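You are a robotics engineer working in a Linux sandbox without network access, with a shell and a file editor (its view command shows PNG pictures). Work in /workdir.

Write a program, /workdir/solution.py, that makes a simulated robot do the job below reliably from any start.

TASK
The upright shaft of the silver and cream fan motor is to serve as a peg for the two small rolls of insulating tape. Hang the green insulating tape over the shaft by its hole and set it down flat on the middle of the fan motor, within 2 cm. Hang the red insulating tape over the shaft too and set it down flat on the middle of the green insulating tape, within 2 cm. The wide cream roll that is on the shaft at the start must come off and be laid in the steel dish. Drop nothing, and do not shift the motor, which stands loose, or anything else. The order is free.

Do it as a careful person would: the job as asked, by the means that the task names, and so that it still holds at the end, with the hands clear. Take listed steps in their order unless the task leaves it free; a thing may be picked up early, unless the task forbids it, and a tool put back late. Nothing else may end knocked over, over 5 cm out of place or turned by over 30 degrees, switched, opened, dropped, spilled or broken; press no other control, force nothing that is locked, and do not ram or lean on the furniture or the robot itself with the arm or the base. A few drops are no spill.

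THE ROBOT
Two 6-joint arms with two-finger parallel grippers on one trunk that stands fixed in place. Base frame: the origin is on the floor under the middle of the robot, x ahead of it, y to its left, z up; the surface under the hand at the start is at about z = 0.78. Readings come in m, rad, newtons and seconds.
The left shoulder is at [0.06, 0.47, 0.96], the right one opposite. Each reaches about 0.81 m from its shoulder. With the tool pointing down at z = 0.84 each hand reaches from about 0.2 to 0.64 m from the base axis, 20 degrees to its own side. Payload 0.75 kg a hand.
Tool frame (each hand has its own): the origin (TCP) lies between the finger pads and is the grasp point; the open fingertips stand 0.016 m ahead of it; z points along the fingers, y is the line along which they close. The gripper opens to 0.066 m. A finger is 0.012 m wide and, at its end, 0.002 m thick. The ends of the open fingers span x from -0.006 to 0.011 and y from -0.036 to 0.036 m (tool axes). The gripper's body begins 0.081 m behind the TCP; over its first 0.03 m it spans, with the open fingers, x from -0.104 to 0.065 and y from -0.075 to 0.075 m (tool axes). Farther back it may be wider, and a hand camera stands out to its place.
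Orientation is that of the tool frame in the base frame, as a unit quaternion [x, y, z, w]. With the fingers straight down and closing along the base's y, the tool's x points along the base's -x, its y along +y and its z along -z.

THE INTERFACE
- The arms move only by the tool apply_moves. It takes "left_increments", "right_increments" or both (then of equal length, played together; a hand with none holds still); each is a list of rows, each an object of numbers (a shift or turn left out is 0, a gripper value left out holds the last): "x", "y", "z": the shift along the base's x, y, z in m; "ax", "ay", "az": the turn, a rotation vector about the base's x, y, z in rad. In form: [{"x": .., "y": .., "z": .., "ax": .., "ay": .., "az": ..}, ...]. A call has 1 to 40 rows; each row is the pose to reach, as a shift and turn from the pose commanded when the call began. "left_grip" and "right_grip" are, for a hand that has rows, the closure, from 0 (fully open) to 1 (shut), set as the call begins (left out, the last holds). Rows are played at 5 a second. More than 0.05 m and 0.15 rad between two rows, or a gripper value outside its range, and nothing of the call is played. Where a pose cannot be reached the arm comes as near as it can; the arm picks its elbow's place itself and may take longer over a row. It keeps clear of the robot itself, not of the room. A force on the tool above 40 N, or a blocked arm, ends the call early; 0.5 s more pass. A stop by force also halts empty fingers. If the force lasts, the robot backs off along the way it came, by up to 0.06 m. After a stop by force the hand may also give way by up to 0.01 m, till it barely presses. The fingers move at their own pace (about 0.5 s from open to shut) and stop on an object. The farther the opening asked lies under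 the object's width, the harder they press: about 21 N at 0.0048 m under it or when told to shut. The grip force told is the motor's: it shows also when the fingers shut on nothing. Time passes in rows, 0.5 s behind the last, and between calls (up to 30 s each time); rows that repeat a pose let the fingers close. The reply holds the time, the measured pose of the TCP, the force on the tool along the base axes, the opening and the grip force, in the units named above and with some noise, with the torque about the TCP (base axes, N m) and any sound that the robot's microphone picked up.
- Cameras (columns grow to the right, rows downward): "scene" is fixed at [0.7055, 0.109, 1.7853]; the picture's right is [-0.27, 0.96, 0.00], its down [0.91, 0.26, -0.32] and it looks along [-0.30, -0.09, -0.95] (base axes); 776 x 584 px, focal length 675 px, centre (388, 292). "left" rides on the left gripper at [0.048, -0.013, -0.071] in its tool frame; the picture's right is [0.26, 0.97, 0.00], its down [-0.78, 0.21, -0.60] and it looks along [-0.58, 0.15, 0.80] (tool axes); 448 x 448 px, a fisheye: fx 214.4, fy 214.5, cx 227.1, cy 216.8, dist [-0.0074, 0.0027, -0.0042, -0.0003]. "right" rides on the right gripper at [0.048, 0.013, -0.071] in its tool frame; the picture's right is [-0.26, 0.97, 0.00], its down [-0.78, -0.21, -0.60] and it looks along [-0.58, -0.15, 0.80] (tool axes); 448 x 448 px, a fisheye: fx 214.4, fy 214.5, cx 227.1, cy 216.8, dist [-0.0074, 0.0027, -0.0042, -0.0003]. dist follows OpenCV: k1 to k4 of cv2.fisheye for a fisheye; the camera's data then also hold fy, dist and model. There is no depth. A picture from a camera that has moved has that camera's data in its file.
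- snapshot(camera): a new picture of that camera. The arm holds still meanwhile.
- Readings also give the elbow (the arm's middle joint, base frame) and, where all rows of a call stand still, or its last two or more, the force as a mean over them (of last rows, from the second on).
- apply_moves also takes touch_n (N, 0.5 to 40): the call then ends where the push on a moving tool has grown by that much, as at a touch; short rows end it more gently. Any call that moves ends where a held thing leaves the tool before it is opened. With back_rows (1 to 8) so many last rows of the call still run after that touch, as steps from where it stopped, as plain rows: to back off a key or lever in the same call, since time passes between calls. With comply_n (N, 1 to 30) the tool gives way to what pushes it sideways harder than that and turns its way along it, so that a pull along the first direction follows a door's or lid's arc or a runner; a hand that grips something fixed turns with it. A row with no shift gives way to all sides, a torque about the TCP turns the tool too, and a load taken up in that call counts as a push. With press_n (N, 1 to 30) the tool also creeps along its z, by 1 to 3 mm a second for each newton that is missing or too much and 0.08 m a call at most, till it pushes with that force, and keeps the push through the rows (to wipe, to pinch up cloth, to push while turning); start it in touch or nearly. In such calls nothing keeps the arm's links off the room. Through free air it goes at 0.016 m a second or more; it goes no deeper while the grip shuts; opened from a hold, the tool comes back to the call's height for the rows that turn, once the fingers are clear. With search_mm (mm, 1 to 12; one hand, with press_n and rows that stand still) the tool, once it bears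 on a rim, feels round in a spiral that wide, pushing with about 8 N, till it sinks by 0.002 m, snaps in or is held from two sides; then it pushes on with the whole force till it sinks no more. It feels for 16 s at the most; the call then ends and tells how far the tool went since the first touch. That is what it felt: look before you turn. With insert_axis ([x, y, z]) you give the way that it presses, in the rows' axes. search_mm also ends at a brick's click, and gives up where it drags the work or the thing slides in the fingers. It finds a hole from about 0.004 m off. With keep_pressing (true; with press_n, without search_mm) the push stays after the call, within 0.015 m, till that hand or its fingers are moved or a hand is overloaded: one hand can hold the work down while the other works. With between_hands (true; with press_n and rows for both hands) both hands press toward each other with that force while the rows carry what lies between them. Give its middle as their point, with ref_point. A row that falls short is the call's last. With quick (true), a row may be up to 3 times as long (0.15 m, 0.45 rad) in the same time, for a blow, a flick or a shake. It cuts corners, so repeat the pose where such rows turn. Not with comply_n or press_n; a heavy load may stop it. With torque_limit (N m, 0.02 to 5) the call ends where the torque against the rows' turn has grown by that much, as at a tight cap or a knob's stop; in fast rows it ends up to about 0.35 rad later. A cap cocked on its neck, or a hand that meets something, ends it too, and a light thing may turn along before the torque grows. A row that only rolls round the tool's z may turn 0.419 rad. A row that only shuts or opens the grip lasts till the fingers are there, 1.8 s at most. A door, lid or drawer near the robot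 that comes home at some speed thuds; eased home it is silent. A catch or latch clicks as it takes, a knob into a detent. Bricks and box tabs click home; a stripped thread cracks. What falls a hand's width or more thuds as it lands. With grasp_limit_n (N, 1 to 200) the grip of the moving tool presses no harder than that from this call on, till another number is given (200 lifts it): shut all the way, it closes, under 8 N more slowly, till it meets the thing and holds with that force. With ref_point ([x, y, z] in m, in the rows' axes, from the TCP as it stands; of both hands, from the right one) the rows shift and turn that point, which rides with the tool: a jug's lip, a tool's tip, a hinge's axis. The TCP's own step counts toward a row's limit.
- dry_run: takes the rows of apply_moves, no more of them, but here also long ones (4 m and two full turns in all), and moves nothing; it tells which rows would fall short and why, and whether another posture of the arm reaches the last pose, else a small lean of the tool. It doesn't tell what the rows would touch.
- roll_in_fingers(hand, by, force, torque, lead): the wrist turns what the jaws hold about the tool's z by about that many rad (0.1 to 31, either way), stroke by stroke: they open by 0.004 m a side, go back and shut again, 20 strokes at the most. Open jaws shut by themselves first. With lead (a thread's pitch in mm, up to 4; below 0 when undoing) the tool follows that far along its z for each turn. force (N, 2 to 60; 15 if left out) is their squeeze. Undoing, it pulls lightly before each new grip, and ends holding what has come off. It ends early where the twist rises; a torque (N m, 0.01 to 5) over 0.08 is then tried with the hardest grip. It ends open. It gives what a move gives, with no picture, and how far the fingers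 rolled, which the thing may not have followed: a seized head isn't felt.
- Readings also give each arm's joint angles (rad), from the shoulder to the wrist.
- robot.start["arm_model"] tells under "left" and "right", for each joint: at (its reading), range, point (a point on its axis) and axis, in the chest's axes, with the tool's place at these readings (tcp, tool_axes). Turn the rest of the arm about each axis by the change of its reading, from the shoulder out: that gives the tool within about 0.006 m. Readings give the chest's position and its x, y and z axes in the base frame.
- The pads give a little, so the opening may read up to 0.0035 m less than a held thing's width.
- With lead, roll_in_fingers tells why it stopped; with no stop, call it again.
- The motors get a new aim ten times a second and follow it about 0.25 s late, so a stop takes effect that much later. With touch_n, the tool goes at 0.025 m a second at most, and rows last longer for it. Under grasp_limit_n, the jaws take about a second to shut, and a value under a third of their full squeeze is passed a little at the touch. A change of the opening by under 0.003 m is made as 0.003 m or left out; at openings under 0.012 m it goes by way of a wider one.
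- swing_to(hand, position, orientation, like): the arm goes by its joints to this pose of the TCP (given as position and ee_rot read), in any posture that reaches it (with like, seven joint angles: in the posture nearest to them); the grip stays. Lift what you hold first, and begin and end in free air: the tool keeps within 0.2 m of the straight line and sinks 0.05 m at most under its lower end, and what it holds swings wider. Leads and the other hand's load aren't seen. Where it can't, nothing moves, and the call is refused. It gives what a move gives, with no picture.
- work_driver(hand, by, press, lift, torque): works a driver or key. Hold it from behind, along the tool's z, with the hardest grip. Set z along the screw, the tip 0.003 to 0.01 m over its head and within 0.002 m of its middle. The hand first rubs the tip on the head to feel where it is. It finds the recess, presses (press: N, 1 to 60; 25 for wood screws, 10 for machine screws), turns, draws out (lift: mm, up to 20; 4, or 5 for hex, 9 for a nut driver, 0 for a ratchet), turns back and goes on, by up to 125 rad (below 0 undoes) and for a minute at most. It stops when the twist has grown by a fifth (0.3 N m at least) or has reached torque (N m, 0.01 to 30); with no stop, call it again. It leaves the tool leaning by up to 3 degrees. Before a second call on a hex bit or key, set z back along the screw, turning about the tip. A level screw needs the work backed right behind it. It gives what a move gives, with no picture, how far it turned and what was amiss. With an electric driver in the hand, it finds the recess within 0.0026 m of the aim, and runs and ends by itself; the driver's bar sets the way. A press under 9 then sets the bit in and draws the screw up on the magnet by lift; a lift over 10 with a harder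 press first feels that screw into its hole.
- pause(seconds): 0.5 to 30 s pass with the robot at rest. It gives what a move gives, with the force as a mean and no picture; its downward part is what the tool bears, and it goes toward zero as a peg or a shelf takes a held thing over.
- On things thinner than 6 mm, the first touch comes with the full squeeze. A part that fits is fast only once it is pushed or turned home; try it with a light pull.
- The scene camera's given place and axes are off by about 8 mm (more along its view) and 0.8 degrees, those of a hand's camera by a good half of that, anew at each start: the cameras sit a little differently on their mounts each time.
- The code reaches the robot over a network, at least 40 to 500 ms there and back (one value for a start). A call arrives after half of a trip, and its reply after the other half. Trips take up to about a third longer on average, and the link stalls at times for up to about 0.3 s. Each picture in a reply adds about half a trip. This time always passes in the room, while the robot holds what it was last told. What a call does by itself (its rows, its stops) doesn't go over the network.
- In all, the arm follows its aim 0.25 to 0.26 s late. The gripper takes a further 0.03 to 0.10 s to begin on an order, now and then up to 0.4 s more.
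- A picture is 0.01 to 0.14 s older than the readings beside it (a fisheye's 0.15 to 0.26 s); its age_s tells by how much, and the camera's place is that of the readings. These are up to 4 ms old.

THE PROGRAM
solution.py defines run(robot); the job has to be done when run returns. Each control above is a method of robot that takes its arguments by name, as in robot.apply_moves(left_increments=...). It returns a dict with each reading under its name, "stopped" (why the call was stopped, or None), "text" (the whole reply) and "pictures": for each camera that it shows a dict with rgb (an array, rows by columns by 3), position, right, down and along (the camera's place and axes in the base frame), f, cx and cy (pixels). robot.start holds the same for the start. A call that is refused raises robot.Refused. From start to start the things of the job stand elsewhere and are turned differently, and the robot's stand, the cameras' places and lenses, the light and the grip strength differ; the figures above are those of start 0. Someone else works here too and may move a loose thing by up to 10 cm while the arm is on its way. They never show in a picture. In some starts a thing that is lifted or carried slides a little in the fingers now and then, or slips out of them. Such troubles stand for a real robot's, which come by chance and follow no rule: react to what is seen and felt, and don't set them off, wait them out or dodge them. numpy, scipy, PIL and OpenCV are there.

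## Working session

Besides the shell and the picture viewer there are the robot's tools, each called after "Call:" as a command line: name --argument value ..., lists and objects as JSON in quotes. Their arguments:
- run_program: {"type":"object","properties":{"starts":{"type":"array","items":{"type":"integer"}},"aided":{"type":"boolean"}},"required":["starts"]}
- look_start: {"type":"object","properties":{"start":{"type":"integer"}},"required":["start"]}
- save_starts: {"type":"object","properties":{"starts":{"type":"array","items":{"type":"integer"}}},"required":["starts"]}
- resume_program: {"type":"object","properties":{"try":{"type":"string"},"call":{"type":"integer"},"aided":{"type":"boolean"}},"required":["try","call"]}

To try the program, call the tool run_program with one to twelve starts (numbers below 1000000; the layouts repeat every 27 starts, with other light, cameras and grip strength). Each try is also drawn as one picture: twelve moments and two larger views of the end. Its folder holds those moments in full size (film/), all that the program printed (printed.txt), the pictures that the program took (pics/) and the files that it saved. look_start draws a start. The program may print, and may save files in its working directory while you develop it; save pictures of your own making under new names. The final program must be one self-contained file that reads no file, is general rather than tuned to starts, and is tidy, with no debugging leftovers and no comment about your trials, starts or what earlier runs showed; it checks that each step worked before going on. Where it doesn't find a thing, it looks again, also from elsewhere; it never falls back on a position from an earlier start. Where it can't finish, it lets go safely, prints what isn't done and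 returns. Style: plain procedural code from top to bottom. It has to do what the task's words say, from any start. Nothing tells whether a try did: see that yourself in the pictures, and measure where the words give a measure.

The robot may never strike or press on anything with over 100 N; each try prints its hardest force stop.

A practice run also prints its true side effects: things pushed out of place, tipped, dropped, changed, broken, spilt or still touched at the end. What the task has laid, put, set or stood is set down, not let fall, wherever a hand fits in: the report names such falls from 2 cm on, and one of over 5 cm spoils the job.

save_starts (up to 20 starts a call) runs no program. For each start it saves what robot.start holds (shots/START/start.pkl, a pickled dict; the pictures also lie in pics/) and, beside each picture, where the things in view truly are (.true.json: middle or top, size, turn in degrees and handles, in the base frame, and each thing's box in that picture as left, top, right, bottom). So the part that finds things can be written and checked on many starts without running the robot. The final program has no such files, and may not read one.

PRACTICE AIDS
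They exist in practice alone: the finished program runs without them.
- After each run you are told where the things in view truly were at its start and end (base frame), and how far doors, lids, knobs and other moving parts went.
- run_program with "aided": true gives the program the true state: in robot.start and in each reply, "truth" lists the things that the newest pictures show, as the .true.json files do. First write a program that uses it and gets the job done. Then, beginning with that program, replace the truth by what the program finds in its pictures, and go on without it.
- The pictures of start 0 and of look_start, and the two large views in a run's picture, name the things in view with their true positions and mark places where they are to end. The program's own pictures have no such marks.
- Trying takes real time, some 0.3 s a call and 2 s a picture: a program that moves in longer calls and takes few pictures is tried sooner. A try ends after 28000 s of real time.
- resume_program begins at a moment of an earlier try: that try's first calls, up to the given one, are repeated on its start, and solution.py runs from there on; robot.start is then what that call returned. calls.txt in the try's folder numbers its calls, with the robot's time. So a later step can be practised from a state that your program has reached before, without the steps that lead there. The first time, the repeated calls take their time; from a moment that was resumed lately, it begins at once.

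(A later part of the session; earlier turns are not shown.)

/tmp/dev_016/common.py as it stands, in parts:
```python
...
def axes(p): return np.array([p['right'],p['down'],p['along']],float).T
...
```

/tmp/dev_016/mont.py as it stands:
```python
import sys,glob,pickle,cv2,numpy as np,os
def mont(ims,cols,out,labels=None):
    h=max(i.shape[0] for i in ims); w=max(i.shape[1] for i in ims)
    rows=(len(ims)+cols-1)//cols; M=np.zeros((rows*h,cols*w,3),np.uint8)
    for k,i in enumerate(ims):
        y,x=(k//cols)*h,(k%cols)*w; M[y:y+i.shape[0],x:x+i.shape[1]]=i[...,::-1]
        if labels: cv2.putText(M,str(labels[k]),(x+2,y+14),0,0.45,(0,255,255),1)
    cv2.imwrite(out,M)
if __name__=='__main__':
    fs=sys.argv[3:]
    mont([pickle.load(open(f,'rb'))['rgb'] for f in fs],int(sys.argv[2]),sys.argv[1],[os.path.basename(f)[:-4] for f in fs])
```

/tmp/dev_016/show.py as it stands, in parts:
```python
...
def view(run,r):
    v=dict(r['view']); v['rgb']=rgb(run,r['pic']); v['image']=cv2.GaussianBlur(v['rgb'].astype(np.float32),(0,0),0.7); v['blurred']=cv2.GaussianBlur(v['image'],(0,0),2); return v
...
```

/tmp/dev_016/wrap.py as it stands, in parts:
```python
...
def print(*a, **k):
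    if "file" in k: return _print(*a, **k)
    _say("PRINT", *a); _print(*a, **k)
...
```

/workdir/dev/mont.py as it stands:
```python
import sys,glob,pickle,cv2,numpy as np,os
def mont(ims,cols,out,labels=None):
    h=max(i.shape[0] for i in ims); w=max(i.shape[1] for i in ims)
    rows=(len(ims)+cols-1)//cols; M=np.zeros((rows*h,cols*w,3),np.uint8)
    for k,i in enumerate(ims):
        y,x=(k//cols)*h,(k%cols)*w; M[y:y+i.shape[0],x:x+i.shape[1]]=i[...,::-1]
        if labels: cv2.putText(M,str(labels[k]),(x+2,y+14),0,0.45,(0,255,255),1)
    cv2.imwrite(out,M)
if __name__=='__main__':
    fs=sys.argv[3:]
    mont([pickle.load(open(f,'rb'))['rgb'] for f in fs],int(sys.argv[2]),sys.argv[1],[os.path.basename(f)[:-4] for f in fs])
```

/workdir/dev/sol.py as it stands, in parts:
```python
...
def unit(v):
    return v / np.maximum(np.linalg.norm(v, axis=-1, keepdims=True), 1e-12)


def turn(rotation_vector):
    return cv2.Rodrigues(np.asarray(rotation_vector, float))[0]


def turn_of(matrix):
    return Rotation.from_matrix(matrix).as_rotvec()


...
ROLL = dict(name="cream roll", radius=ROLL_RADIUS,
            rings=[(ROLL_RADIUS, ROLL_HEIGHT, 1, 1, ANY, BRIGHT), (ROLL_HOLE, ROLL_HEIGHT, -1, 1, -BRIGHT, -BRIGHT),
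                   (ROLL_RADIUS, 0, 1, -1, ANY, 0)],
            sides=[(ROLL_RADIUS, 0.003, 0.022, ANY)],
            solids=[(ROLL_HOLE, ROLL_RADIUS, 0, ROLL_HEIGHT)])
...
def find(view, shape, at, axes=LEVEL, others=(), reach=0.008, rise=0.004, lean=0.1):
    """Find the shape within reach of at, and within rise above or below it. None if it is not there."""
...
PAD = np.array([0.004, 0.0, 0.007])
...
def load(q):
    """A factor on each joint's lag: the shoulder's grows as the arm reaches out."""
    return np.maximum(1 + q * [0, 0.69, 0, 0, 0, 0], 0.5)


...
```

View /workdir/runs/018_start34/film.png

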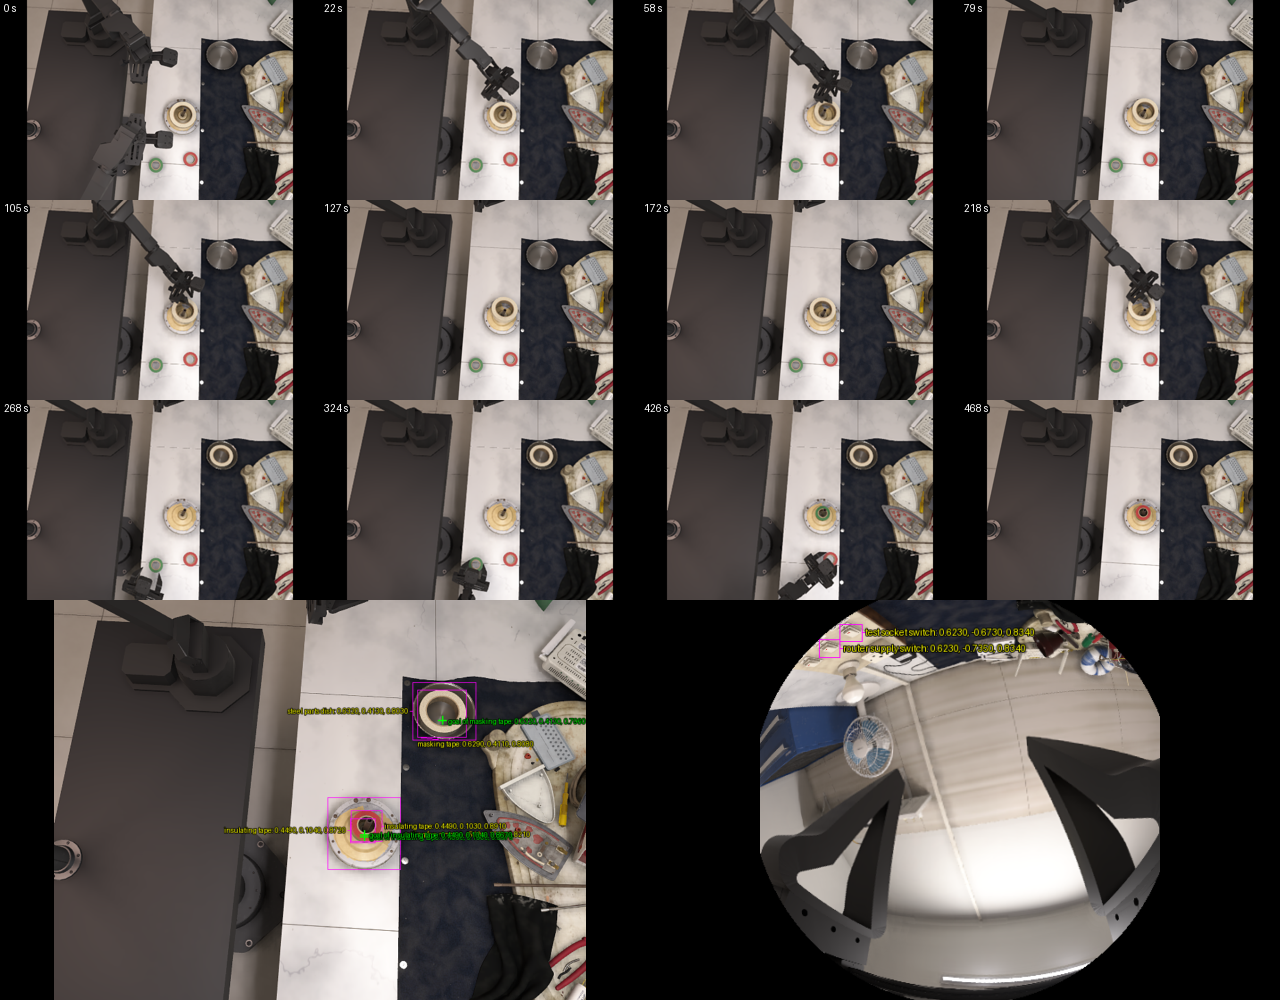

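```bash
cd /workdir; for r in 015_start6 015_start8 016_start5 016_start8 017_start28 017_start32 017_start34; do echo == $r; grep -B6 -A4 "STOPPED" runs/$r/log.txt | grep -v "none d" | cut -c1-200; done; ls runs/018_start34/pics | grep png | tr '\n' ' '
```

```text
== 015_start6
 106  255.4 move r [507.3 -50.8 794.6] miss [-0.2  0.3 -0.2] [-0.   0.2] n 2 q [0.75, 0.74, 1.61, 0.08, -0.01, -0.09]
 107  255.4   #67 find red tape m0.75 at [506.1 -49.7 780.5] tilt [ 0.  -0.2] sd [0.3 0.2 0.1 0.2 0.2] d [-1.2  1.2  0.4] tool [14.8  1.8 16. ]
 107  255.4      offsets [ 0.2 -0.2 -0.3 -2.  -0.8  2.3] -> [505.6 -49.9 780. ] [ 0.  -0.1]
 108  258.3 gap 0 -> 0.0604
 109  258.3   truth [('insulat', (0.497, -0.045, 0.79), 0)]
 109  258.3   #68 find red tape m0.71 at [507.8 -51.4 780.1] tilt [ 0.  -0.3] sd [0.3 0.2 0.1 0.2 0.2] d [ 2.  -1.6  0.1] tool [15.3 -0.3 15.9]
 110  261.5 STOPPED stopped in row 4 (right hand): the held thing left the tool; the commanded pose is now the measured one
 110  261.5 move r [507.8 -51.4 820.1] miss [ 2.2 -1.8  0.8] [-0.1  0. ] n 1 q [0.75, 0.65, 1.6, -0.06, 0.08, 0.05]
 110  261.5 PRINT Starting the step afresh, because the right hand was stopped: stopped in row 4 (right hand): the held thing left the tool; the commanded pose is now the measured one.
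 111  264.7 move r [ 510.5  -52.2 1000. ] miss [-1.3 -1.3 -4. ] [0.1 0.5] n 1 q [0.75, 0.4, 1.42, 0.03, 0.51, -0.05]
 113  266.7   truth [('insulat', (0.501, -0.049, 0.789), 0)]
== 015_start8
  21   58.4 gap 0 -> 0.0179
  22   58.4   truth [('masking', (0.448, 0.056, 0.865), 4)]
  22   58.4   #12 find cream roll m0.89 at [446.7  52.9 852.7] tilt [-0.6  4. ] sd [0.1 0.1 0.1 0.2 0.8] d [-1.8  5.2  0.7] tool [ 12.9 -47.   22.3]
  24   61.2 move l [446.7  52.9 892.7] miss [ 0.6  0.3 -0.4] [-0.1 -0.4] n 2 q [0.75, 0.45, 1.53, -0.02, 0.59, -0.1]
  25   61.2   truth [('masking', (0.448, 0.055, 0.904), 0)]
  25   61.2   #13 find cream roll m0.73 at [446.9  53.4 892.4] tilt [-0.1 -0.5] sd [0.1 0.2 0.1 0.2 0.2] d [ 0. -0.  0.] tool [ 12.9 -47.   22.3]
  26   64.0 STOPPED stopped in row 8 (left hand): the held thing left the tool; the commanded pose is now the measured one
  26   64.0 move l [446.7  52.9 985. ] miss [-0.3 -1.4  2.9] [-0.2  0.8] n 1 q [0.75, 0.35, 1.35, -0.01, 0.84, -0.09]
  26   64.0 PRINT Starting the step afresh, because the left hand was stopped: stopped in row 8 (left hand): the held thing left the tool; the commanded pose is now the measured one.
  28   66.0   truth [('masking', (0.462, 0.059, 0.864), 7)]
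  28   66.0   #14 find red tape m0.82 at [491.7 -98.8 759. ] tilt [-0.1 -0.1] sd [0.7 1.4 5.6 1.  1. ] d [ 41.7 -98.8 -61. ] tool 
== 016_start5
 111  147.1 gap 0 -> 0.06
 112  147.1   truth [('insulat', (0.543, -0.087, 0.79), 1)]
 112  147.1   #62 find red tape m0.77 at [539.1 -79.6 780.8] tilt [ 0.4 -0.2] sd [0.3 0.2 0.1 0.2 0.2] d [ 0.1 -0.6  0.6] tool [13.9  0.1 16.4]
 113  148.8 move r [539.1 -79.6 820.8] miss [ 0.1  0.5 -1.9] [-0.  0.] n 1 q [0.68, 0.67, 1.55, -0.02, 0.13, -0.04]
 114  148.8   truth [('insulat', (0.544, -0.087, 0.827), 0)]
 114  148.8   #63 find red tape m0.82 at [539.5 -79.5 818.6] tilt [0.1 0.2] sd [0.2 0.2 0.1 0.2 0.2] d [-0.1 -0.5  0.1] tool [14.1 -0.2 16.1]
 115  152.5 STOPPED stopped in row 10 (right hand): the held thing left the tool; the commanded pose is now the measured one
 115  152.5 move r [539.1 -79.6 985. ] miss [ 1.6 -4.  -9.5] [-0.3  0.6] n 1 q [0.68, 0.44, 1.37, -0.05, 0.53, -0.01]
 115  152.5 PRINT Starting the step afresh, because the arm was stopped in row 10 (right hand): the held thing left the tool; the commanded pose is now the measured one.
 116  153.5 move r [ 541.1  -82.7 1000. ] miss [-0.4  2.4 14.1] [-0.8 -0.8] n 1 q [0.68, 0.42, 1.33, -0.04, 0.57, -0.02]
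 118  155.5   truth [('insulat', (0.541, -0.048, 0.789), 0)]
--
 130  180.5 move r [535.  -40.2 794.5] miss [0.1 0.5 0.5] [-0.1  0.2] n 2 q [0.53, 1.1, 0.82, 0.8, 1.06, -1.56]
 131  180.5   #74 find red tape m0.80 at [534.9 -41.5 779.9] tilt [-0.   0.7] sd [0.1 0.3 0.1 0.2 0.2] d [-0.1 -1.4 -0.1] tool [16.1  1.2 16. ]
 131  180.5      offsets [-0.   0.4 -1.5  1.4  1.5  0.7] -> [536.4 -40.  780.1] [0.  0.3]
 132  182.4 gap 0 -> 0.0594
 133  182.4   truth [('insulat', (0.541, -0.048, 0.79), 0)]
 133  182.4   #75 find red tape m0.81 at [536.4 -39.3 780.3] tilt [0.2 0.2] sd [0.2 0.3 0.1 0.2 0.2] d [-0.4 -0.1  0.1] tool [16.1  0.4 15.9]
 136  186.2 STOPPED stopped in row 2 (right hand): the force on the tool passed its limit at 40 N (the readings are from after the stop); the commanded pose is now the measured one
 136  186.2 move r [536.4 -39.3 820.3] miss [ -3.6  -5.3 -21.3] [1.5 1.7] n 3 q [0.53, 1.07, 0.8, 0.77, 1.12, -1.5]
 136  186.2 PRINT Trying again, because the arm was stopped in row 2 (right hand): the force on the tool passed its limit at 40 N (the readings are from after the stop); the commanded pose is now the 
 137  187.8 STOPPED stopped in row 4 (right hand): the force on the tool passed its limit at 40 N (the readings are from after the stop); the commanded pose is now the measured one
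 137  187.8 move r [532.8 -44.5 839.1] miss [ -7.2  -5.4 -37.4] [3.1 2.2] n 1 q [0.52, 1.07, 0.8, 0.77, 1.18, -1.51]
 137  187.8 PRINT Trying again, because the arm was stopped in row 4 (right hand): the force on the tool passed its limit at 40 N (the readings are from after the stop); the commanded pose is now the 
 139  190.2 move r [525.7 -49.9 841.7] miss [-1.9  0.9  2.5] [ 0.2 -0.3] n 2 q [0.52, 0.99, 0.82, 0.78, 1.22, -1.57]
 140  190.2   truth [('insulat', (0.53, -0.056, 0.854), 8)]
== 016_start8
  20   29.3 gap 0 -> 0.0178
  21   29.3   truth [('masking', (0.447, 0.055, 0.865), 3)]
  21   29.3   #13 find cream roll m0.88 at [445.6  51.7 852.5] tilt [-1.2  3. ] sd [0.1 0.1 0.1 0.3 0.6] d [-2.3  4.5  0.6] tool [ 13.6 -46.7  23.3]
  23   31.9 move l [445.6  51.7 892.5] miss [-1.   0.5 -1.8] [ 0.3 -0.4] n 2 q [0.75, 0.44, 1.54, -0.02, 0.58, -0.06]
  24   31.9   truth [('masking', (0.446, 0.054, 0.903), 0)]
  24   31.9   #14 find cream roll m0.77 at [444.3  51.9 890.8] tilt [ 0.3 -0.3] sd [0.1 0.1 0.1 0.2 0.2] d [ 0. -0.  0.] tool [ 13.5 -46.7  23.3]
  25   34.5 STOPPED stopped in row 7 (left hand): the held thing left the tool; the commanded pose is now the measured one
  25   34.5 move l [445.6  51.7 985. ] miss [-0.2 -1.4 -0.9] [-0.2  0.6] n 1 q [0.75, 0.35, 1.37, -0.02, 0.83, -0.06]
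  25   34.5 PRINT Starting the step afresh, because the arm was stopped in row 7 (left hand): the held thing left the tool; the commanded pose is now the measured one.
  27   36.5   truth [('masking', (0.469, 0.056, 0.863), 9)]
  27   36.5   #15 find red tape m0.89 at [493. -96. 771.] tilt [-0.4 -0.1] sd [0.5 1.2 4.7 0.9 0.9] d [ 43. -96. -59.] tool 
== 017_start28
  20   31.7 gap 0 -> 0.0175
  21   31.7   truth [('masking', (0.449, 0.054, 0.864), 3)]
  21   31.7   #12 find cream roll m0.87 at [450.8  53.2 852.5] tilt [-0.5  2.7] sd [0.1 0.1 0.1 0.2 0.6] d [-1.9  4.3  0.5] tool [ 13.8 -46.8  23.8]
  22   33.9 move l [450.8  53.2 892.5] miss [-3.2  0.2 -6.2] [ 0.7 -0.3] n 1 q [0.74, 0.44, 1.56, -0.02, 0.55, -0.06]
  23   33.9   truth [('masking', (0.448, 0.053, 0.898), 1)]
  23   33.9   #13 find cream roll m0.74 at [449.1  53.1 886.1] tilt [ 0.8 -0.3] sd [0.1 0.2 0.1 0.3 0.2] d [-0.   0.1  0. ] tool [ 13.8 -46.8  23.8]
  24   36.4 STOPPED stopped in row 4 (left hand): the held thing left the tool; the commanded pose is now the measured one
  24   36.4 move l [450.8  53.2 985. ] miss [  0.2  -1.1 -52.7] [-0.4  0.2] n 1 q [0.74, 0.39, 1.49, -0.02, 0.65, -0.05]
  24   36.4 PRINT Starting the step afresh, because the arm was stopped in row 4 (left hand): the held thing left the tool; the commanded pose is now the measured one.
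  25   38.0 move l [ 482.4   85.9 1000. ] miss [ 1.3 -1.3 13.8] [-0.8  0.9] n 1 q [0.74, 0.34, 1.37, -0.02, 0.8, -0.06]
  27   40.1   truth [('masking', (0.461, 0.059, 0.864), 7)]
== 017_start32
  46   60.4 gap 0 -> 0.0173
  47   60.4   truth [('masking', (0.492, 0.057, 0.864), 6)]
  47   60.4   #25 find cream roll m0.70 at [489.4  58.9 852.4] tilt [-2.1  3.2] sd [0.1 0.1 0.1 0.5 0.7] d [-3.4  3.8  0.7] tool [ 13.9 -46.7  24.6]
  48   62.0 move l [489.4  58.9 892.4] miss [ 0.   1.3 -3.4] [ 0.  -0.6] n 1 q [0.68, 0.53, 1.41, 0.0, 0.59, -0.07]
  49   62.0   truth [('masking', (0.493, 0.057, 0.899), 2)]
  49   62.0   #26 find cream roll m0.72 at [488.7  60.4 888.4] tilt [-0.  -0.8] sd [0.1 0.1 0.1 0.2 0.3] d [-0.1  0.1  0. ] tool [ 14.  -46.7  24.5]
  50   64.3 STOPPED stopped in row 5 (left hand): the held thing left the tool; the commanded pose is now the measured one
  50   64.3 move l [489.4  58.9 985. ] miss [ -1.    0.4 -24. ] [0.1 0. ] n 1 q [0.69, 0.46, 1.29, 0.0, 0.78, -0.05]
  50   64.3 PRINT Starting the step afresh, because the arm was stopped in row 5 (left hand): the held thing left the tool; the commanded pose is now the measured one.
  51   65.5 move l [ 518.1   94.9 1000. ] miss [ 1.4 -0.8 14.4] [-1.4  1.3] n 1 q [0.68, 0.43, 1.24, 0.01, 0.82, -0.06]
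  53   67.6   truth [('masking', (0.505, 0.066, 0.863), 8)]
== 017_start34
  19   29.0 gap 0 -> 0.018
  20   29.0   truth [('masking', (0.449, 0.106, 0.864), 3)]
  20   29.0   #12 find cream roll m0.86 at [458.4 102.2 851.9] tilt [-0.6  3.2] sd [0.2 0.1 0.1 0.2 0.7] d [-1.3  5.1  0.1] tool [ 14.  -47.3  24.7]
  21   30.7 move l [458.4 102.2 891.9] miss [-3.8  1.3 -2.8] [ 0.7 -0.6] n 1 q [0.66, 0.34, 1.7, 0.02, 0.55, -0.06]
  22   30.7   truth [('masking', (0.446, 0.105, 0.901), 1)]
  22   30.7   #13 find cream roll m0.74 at [456.  103.3 888.9] tilt [ 0.4 -0.4] sd [0.2 0.1 0.1 0.2 0.2] d [ 0.4 -0.3 -0. ] tool [ 13.6 -47.3  25. ]
  23   33.1 STOPPED stopped in row 6 (left hand): the held thing left the tool; the commanded pose is now the measured one
  23   33.1 move l [458.4 102.2 985. ] miss [  0.3  -2.4 -10.8] [-0.2  0.1] n 1 q [0.66, 0.26, 1.54, 0.01, 0.79, -0.03]
  23   33.1 PRINT Starting the step afresh, because the arm was stopped in row 6 (left hand): the held thing left the tool; the commanded pose is now the measured one.
  25   35.0   truth [('masking', (0.466, 0.112, 0.863), 9)]
  25   35.0   #14 find red tape m0.82 at [502.2 -62.1 746.4] tilt [ 0.5 -0.3] sd [0.7 0.3 5.3 0.9 1. ] d [ 52.2 -62.1 -83.6] tool 
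000_left.png 000_right.png 000_scene.png 002_left.png 005_right.png 006_scene.png 011_left.png 012_left.png 015_left.png 018_left.png 020_left.png 023_left.png 028_scene.png 033_left.png 034_left.png 038_left.png 044_left.png 051_left.png 054_left.png 059_left.png 061_left.png 066_scene.png 071_left.png 072_left.png 075_left.png 078_left.png 080_left.png 083_left.png 087_left.png 097_left.png 101_left.png 103_left.png 112_scene.png 117_left.png 118_left.png 120_left.png 124_left.png 126_left.png 128_left.png 135_left.png 144_left.png 151_left.png 155_scene.png 160_left.png 161_left.png 164_left.png 167_left.png 172_left.png 178_left.png 187_left.png 191_left.png 193_left.png 197_left.png 199_left.png 201_left.png 204_left.png 208_left.png 211_left.png 213_left.png 215_left.png 221_left.png 224_scene.png 230_right.png 231_right.png 233_right.png 239_right.png 241_right.png 243_right.png 249_scene.png 255_right.png 256_right.png 258_right.png 266_right.png 269_right.png 271_right.png 274_right.png 279_scene.png 285_right.png 286_right.png 288_right.png 292_right.png 295_right.png 297_right.png 299_right.png 301_right.png 304_right.png 306_right.png 309_right.png 311_right.png 315_right.png 321_right.png 323_right.png 327_right.png 330_scene.png 334_right.png 335_right.png 337_right.png 340_right.png 345_right.png 347_right.png 349_right.png 351_right.png 353_right.png 355_right.png 360_right.png 366_right.png 370_right.png 374_right.png 376_right.png 380_right.png 383_scene.png 
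```

```bash
cd /workdir; cat /tmp/v.py | head -40; python /tmp/v.py /tmp/o.png 3 018_start34:12,57,58,80,81,96
```

```text
import sys; sys.path.insert(0,'/workdir/dev')
import show, sol, numpy as np
from mont import mont
out=sys.argv[1]; cols=int(sys.argv[2]); ims=[]; labs=[]
for a in sys.argv[3:]:
    run,ids=a.split(':'); R=show.load(run)
    for i in map(int,ids.split(',')):
        r=R[i]; f=r['fit']
        if not f:
            sh={'green tape':sol.GREEN,'red tape':sol.RED,'cream roll':sol.ROLL,'steel dish':sol.DISH,'fan motor':sol.MOTOR}[r['name']]
            f=dict(shape=sh,at=r['args'][0],axes=r['args'][1])
        ims.append(show.draw(show.view(run,r),[f],r['others'],size=150 if 'tool' in r['view'] else 75)); labs.append('%s %d %s %.2f'%(run[9:],i,r['name'],f.get('match',0)))
mont(ims,cols,out,labs)
```

View /tmp/o.png

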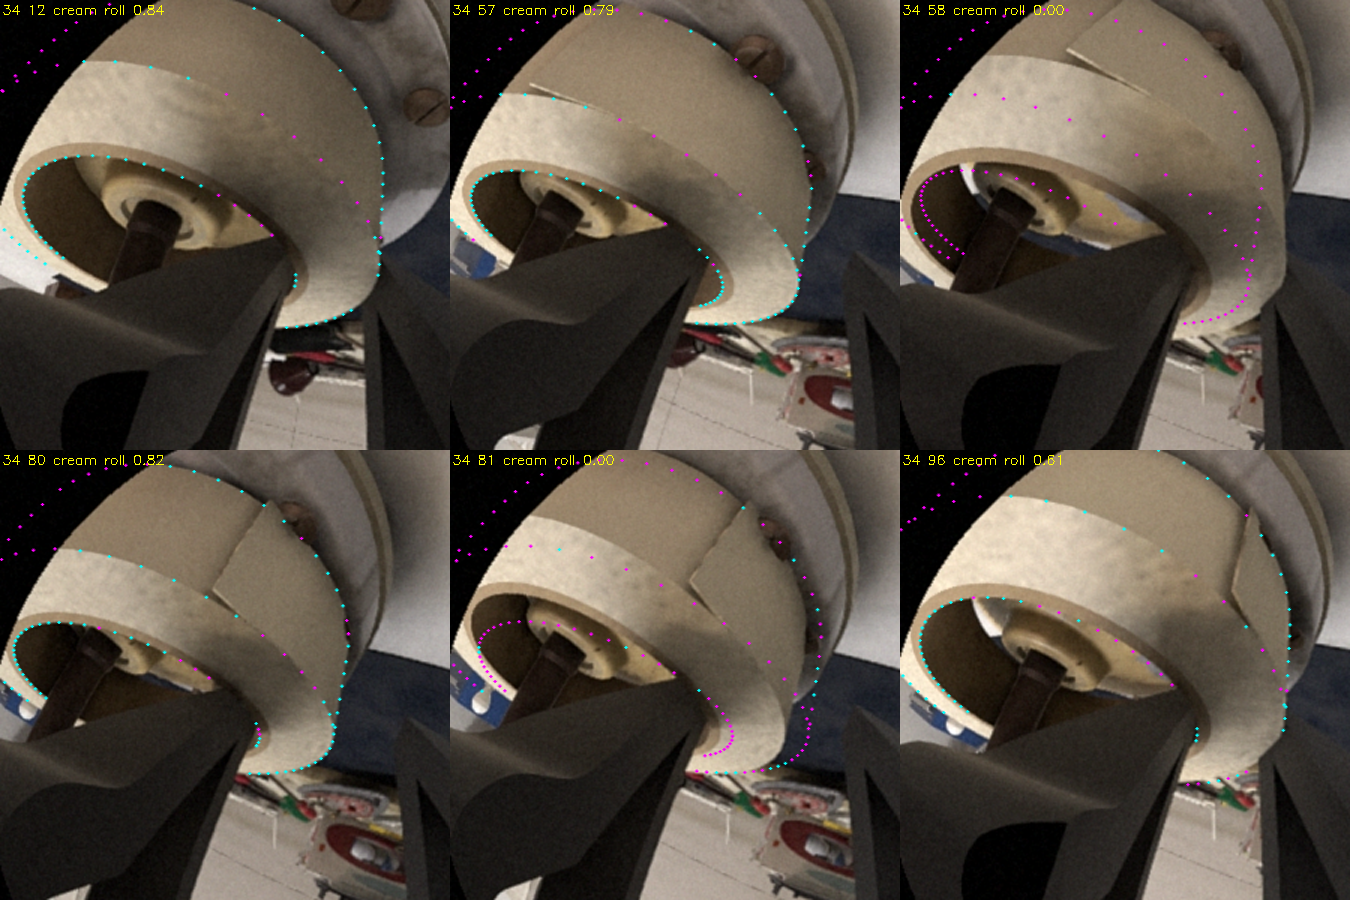

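```bash
cd /workdir; cat dev/show.py; cat > /tmp/t58.py <<'E'
import sys; sys.path.insert(0,'/workdir/dev')
import show, sol, numpy as np, time
from sol import *
np.set_printoptions(precision=1, suppress=True)
run='018_start34'; R=show.load(run)
for i in (58,34,96):
    r=R[i]; view=show.view(run,r); at,axes=r['args'][0],r['args'][1]
    place,tool=view['tool']; pad=place+tool@PAD
    ahead=unit(np.cross(tool[:,1],axes[:,2]))
    print(i,'prior',(at-place)@tool*1000)
    for name,ax in (('ahead',ahead),('up',axes[:,2])):
      for a in (0,0.06,-0.06,0.12,-0.12,0.2,-0.2):
        for side in (0,1):
            p=turn(ax*a); c=pad+p@(at-pad)
            if side: c=c+tool[:,1]*(-0.047-(c-place)@tool[:,1])
            f=find(view,ROLL,c,p@axes,(),0.012,0.016,0.1)
            if f: print(' ',name,a,side,round(f['match'],2),(f['at']-place)@tool*1000,np.degrees(turn_of(f['axes']@axes.T))@np.c_[ahead,tool[:,1]])
E
python /tmp/t58.py
```

```text
"""show.py run out cols ids... : overlays of recorded fits"""
import glob,sys,pickle,cv2,numpy as np
sys.path.insert(0,'/workdir/dev')
import sol
from mont import mont
def load(run): return pickle.load(open(f'/workdir/runs/{run}/rec.pkl','rb'))[0]
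def rgb(run,pic): return cv2.imread(sorted(f for f in glob.glob(f'/workdir/runs/{run}/pics/*.png') if '/000_' not in f)[pic])[...,::-1].copy()
def view(run,r):
    v=dict(r['view']); v['rgb']=rgb(run,r['pic']); v['image']=cv2.GaussianBlur(v['rgb'].astype(np.float32),(0,0),0.7); v['blurred']=cv2.GaussianBlur(v['image'],(0,0),2); return v
def draw(v,fits,others=(),size=150,out=450,at=None):
    f0=[f for f in fits if f]
    c=sol.project(v,(f0[0]['at']+f0[0]['axes'][:,2]*(0.02 if 'motor' in f0[0]['shape']['name'] else 0.015)) if at is None else at); s=out/(2*size)
    o=np.clip(c-size,0,np.array(v['rgb'].shape[1::-1])-2*size).astype(int)
    im=cv2.resize(v['rgb'][o[1]:o[1]+2*size,o[0]:o[0]+2*size],(out,out),interpolation=cv2.INTER_CUBIC)
    for f in f0:
        P,uv,n,K=sol.edges_in_view(v,f['shape'],f['at'],f['axes'],others)
        if not len(P): continue
        sh,st=sol.nearest_edges(v,uv,n,K,2)
        for u,g in zip(uv,(st>8)&(np.abs(sh)<1)): cv2.circle(im,tuple(np.round(((u-o+0.5)*s-0.5)*16).astype(int).tolist()),16,(0,255,255) if g else (255,0,255),-1,cv2.LINE_AA,4)
    return im
if __name__=='__main__':
    run=sys.argv[1]; R=load(run); ids=list(map(int,sys.argv[4:]))
    mont([draw(view(run,R[i]),[R[i]['fit']],R[i]['others'],at=None if R[i]['fit'] else R[i]['args'][0]) for i in ids],int(sys.argv[3]),sys.argv[2],['%d %s %.2f'%(i,R[i]['name'],R[i]['fit']['match'] if R[i]['fit'] else 0) for i in ids])
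58 prior [  9.8 -51.5  26.6]
  ahead -0.06 1 0.6 [  9.9 -47.2  19.8] [-5.2 -4.5]
  ahead -0.12 0 0.52 [ 15.7 -49.9  18. ] [-7.7 -0.2]
  ahead -0.12 1 0.51 [ 14.5 -49.5  18.4] [-7.3 -1.7]
34 prior [  7.9 -49.2  25.8]
  ahead 0 0 0.72 [ 12.9 -46.8  21.7] [-1.2 -2.7]
  ahead 0 1 0.67 [ 12.9 -46.8  21.7] [-1.2 -2.7]
  ahead 0.06 1 0.69 [ 13.  -46.9  21.7] [-1.1 -2.6]
  up 0 0 0.72 [ 12.9 -46.8  21.7] [-1.2 -2.7]
  up 0 1 0.67 [ 12.9 -46.8  21.7] [-1.2 -2.7]
  up 0.06 0 0.71 [ 12.9 -46.9  21.7] [-1.2 -2.6]
  up 0.06 1 0.71 [ 12.9 -46.9  21.8] [-1.2 -2.6]
  up -0.06 0 0.74 [ 12.9 -46.9  21.7] [-1.  -2.8]
  up -0.06 1 0.74 [ 12.9 -46.9  21.7] [-1.  -2.8]
  up 0.12 0 0.72 [ 12.9 -46.9  21.8] [-1.3 -2.6]
  up 0.12 1 0.72 [ 12.9 -46.9  21.8] [-1.3 -2.6]
  up -0.12 0 0.7 [ 12.9 -46.9  21.7] [-1.  -2.8]
  up -0.12 1 0.7 [ 12.9 -46.9  21.7] [-1.  -2.8]
  up -0.2 0 0.7 [ 12.9 -46.9  21.7] [-0.8 -3. ]
  up -0.2 1 0.71 [ 12.9 -46.9  21.7] [-0.8 -2.9]
96 prior [  8.2 -47.6  26.9]
  ahead 0 0 0.61 [ 14.3 -46.3  23. ] [-1.3 -3.8]
  ahead -0.06 0 0.54 [ 16.3 -47.5  23.9] [-3.7 -3. ]
  ahead -0.12 1 0.55 [ 18.5 -48.1  21.9] [-3.7 -1.5]
  up 0 0 0.61 [ 14.3 -46.3  23. ] [-1.3 -3.8]
  up -0.06 1 0.55 [ 22.8 -43.5  13.9] [-0.6 -0.3]
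  up -0.12 0 0.56 [ 14.8 -46.4  22.5] [-1.1 -2.6]
  up -0.12 1 0.51 [ 16.1 -47.   21.7] [-1.4 -2.3]
  up -0.2 0 0.56 [ 15.8 -47.   22.4] [-1.7 -2.5]
  up -0.2 1 0.6 [ 14.8 -46.4  22.5] [-0.9 -2.7]
```

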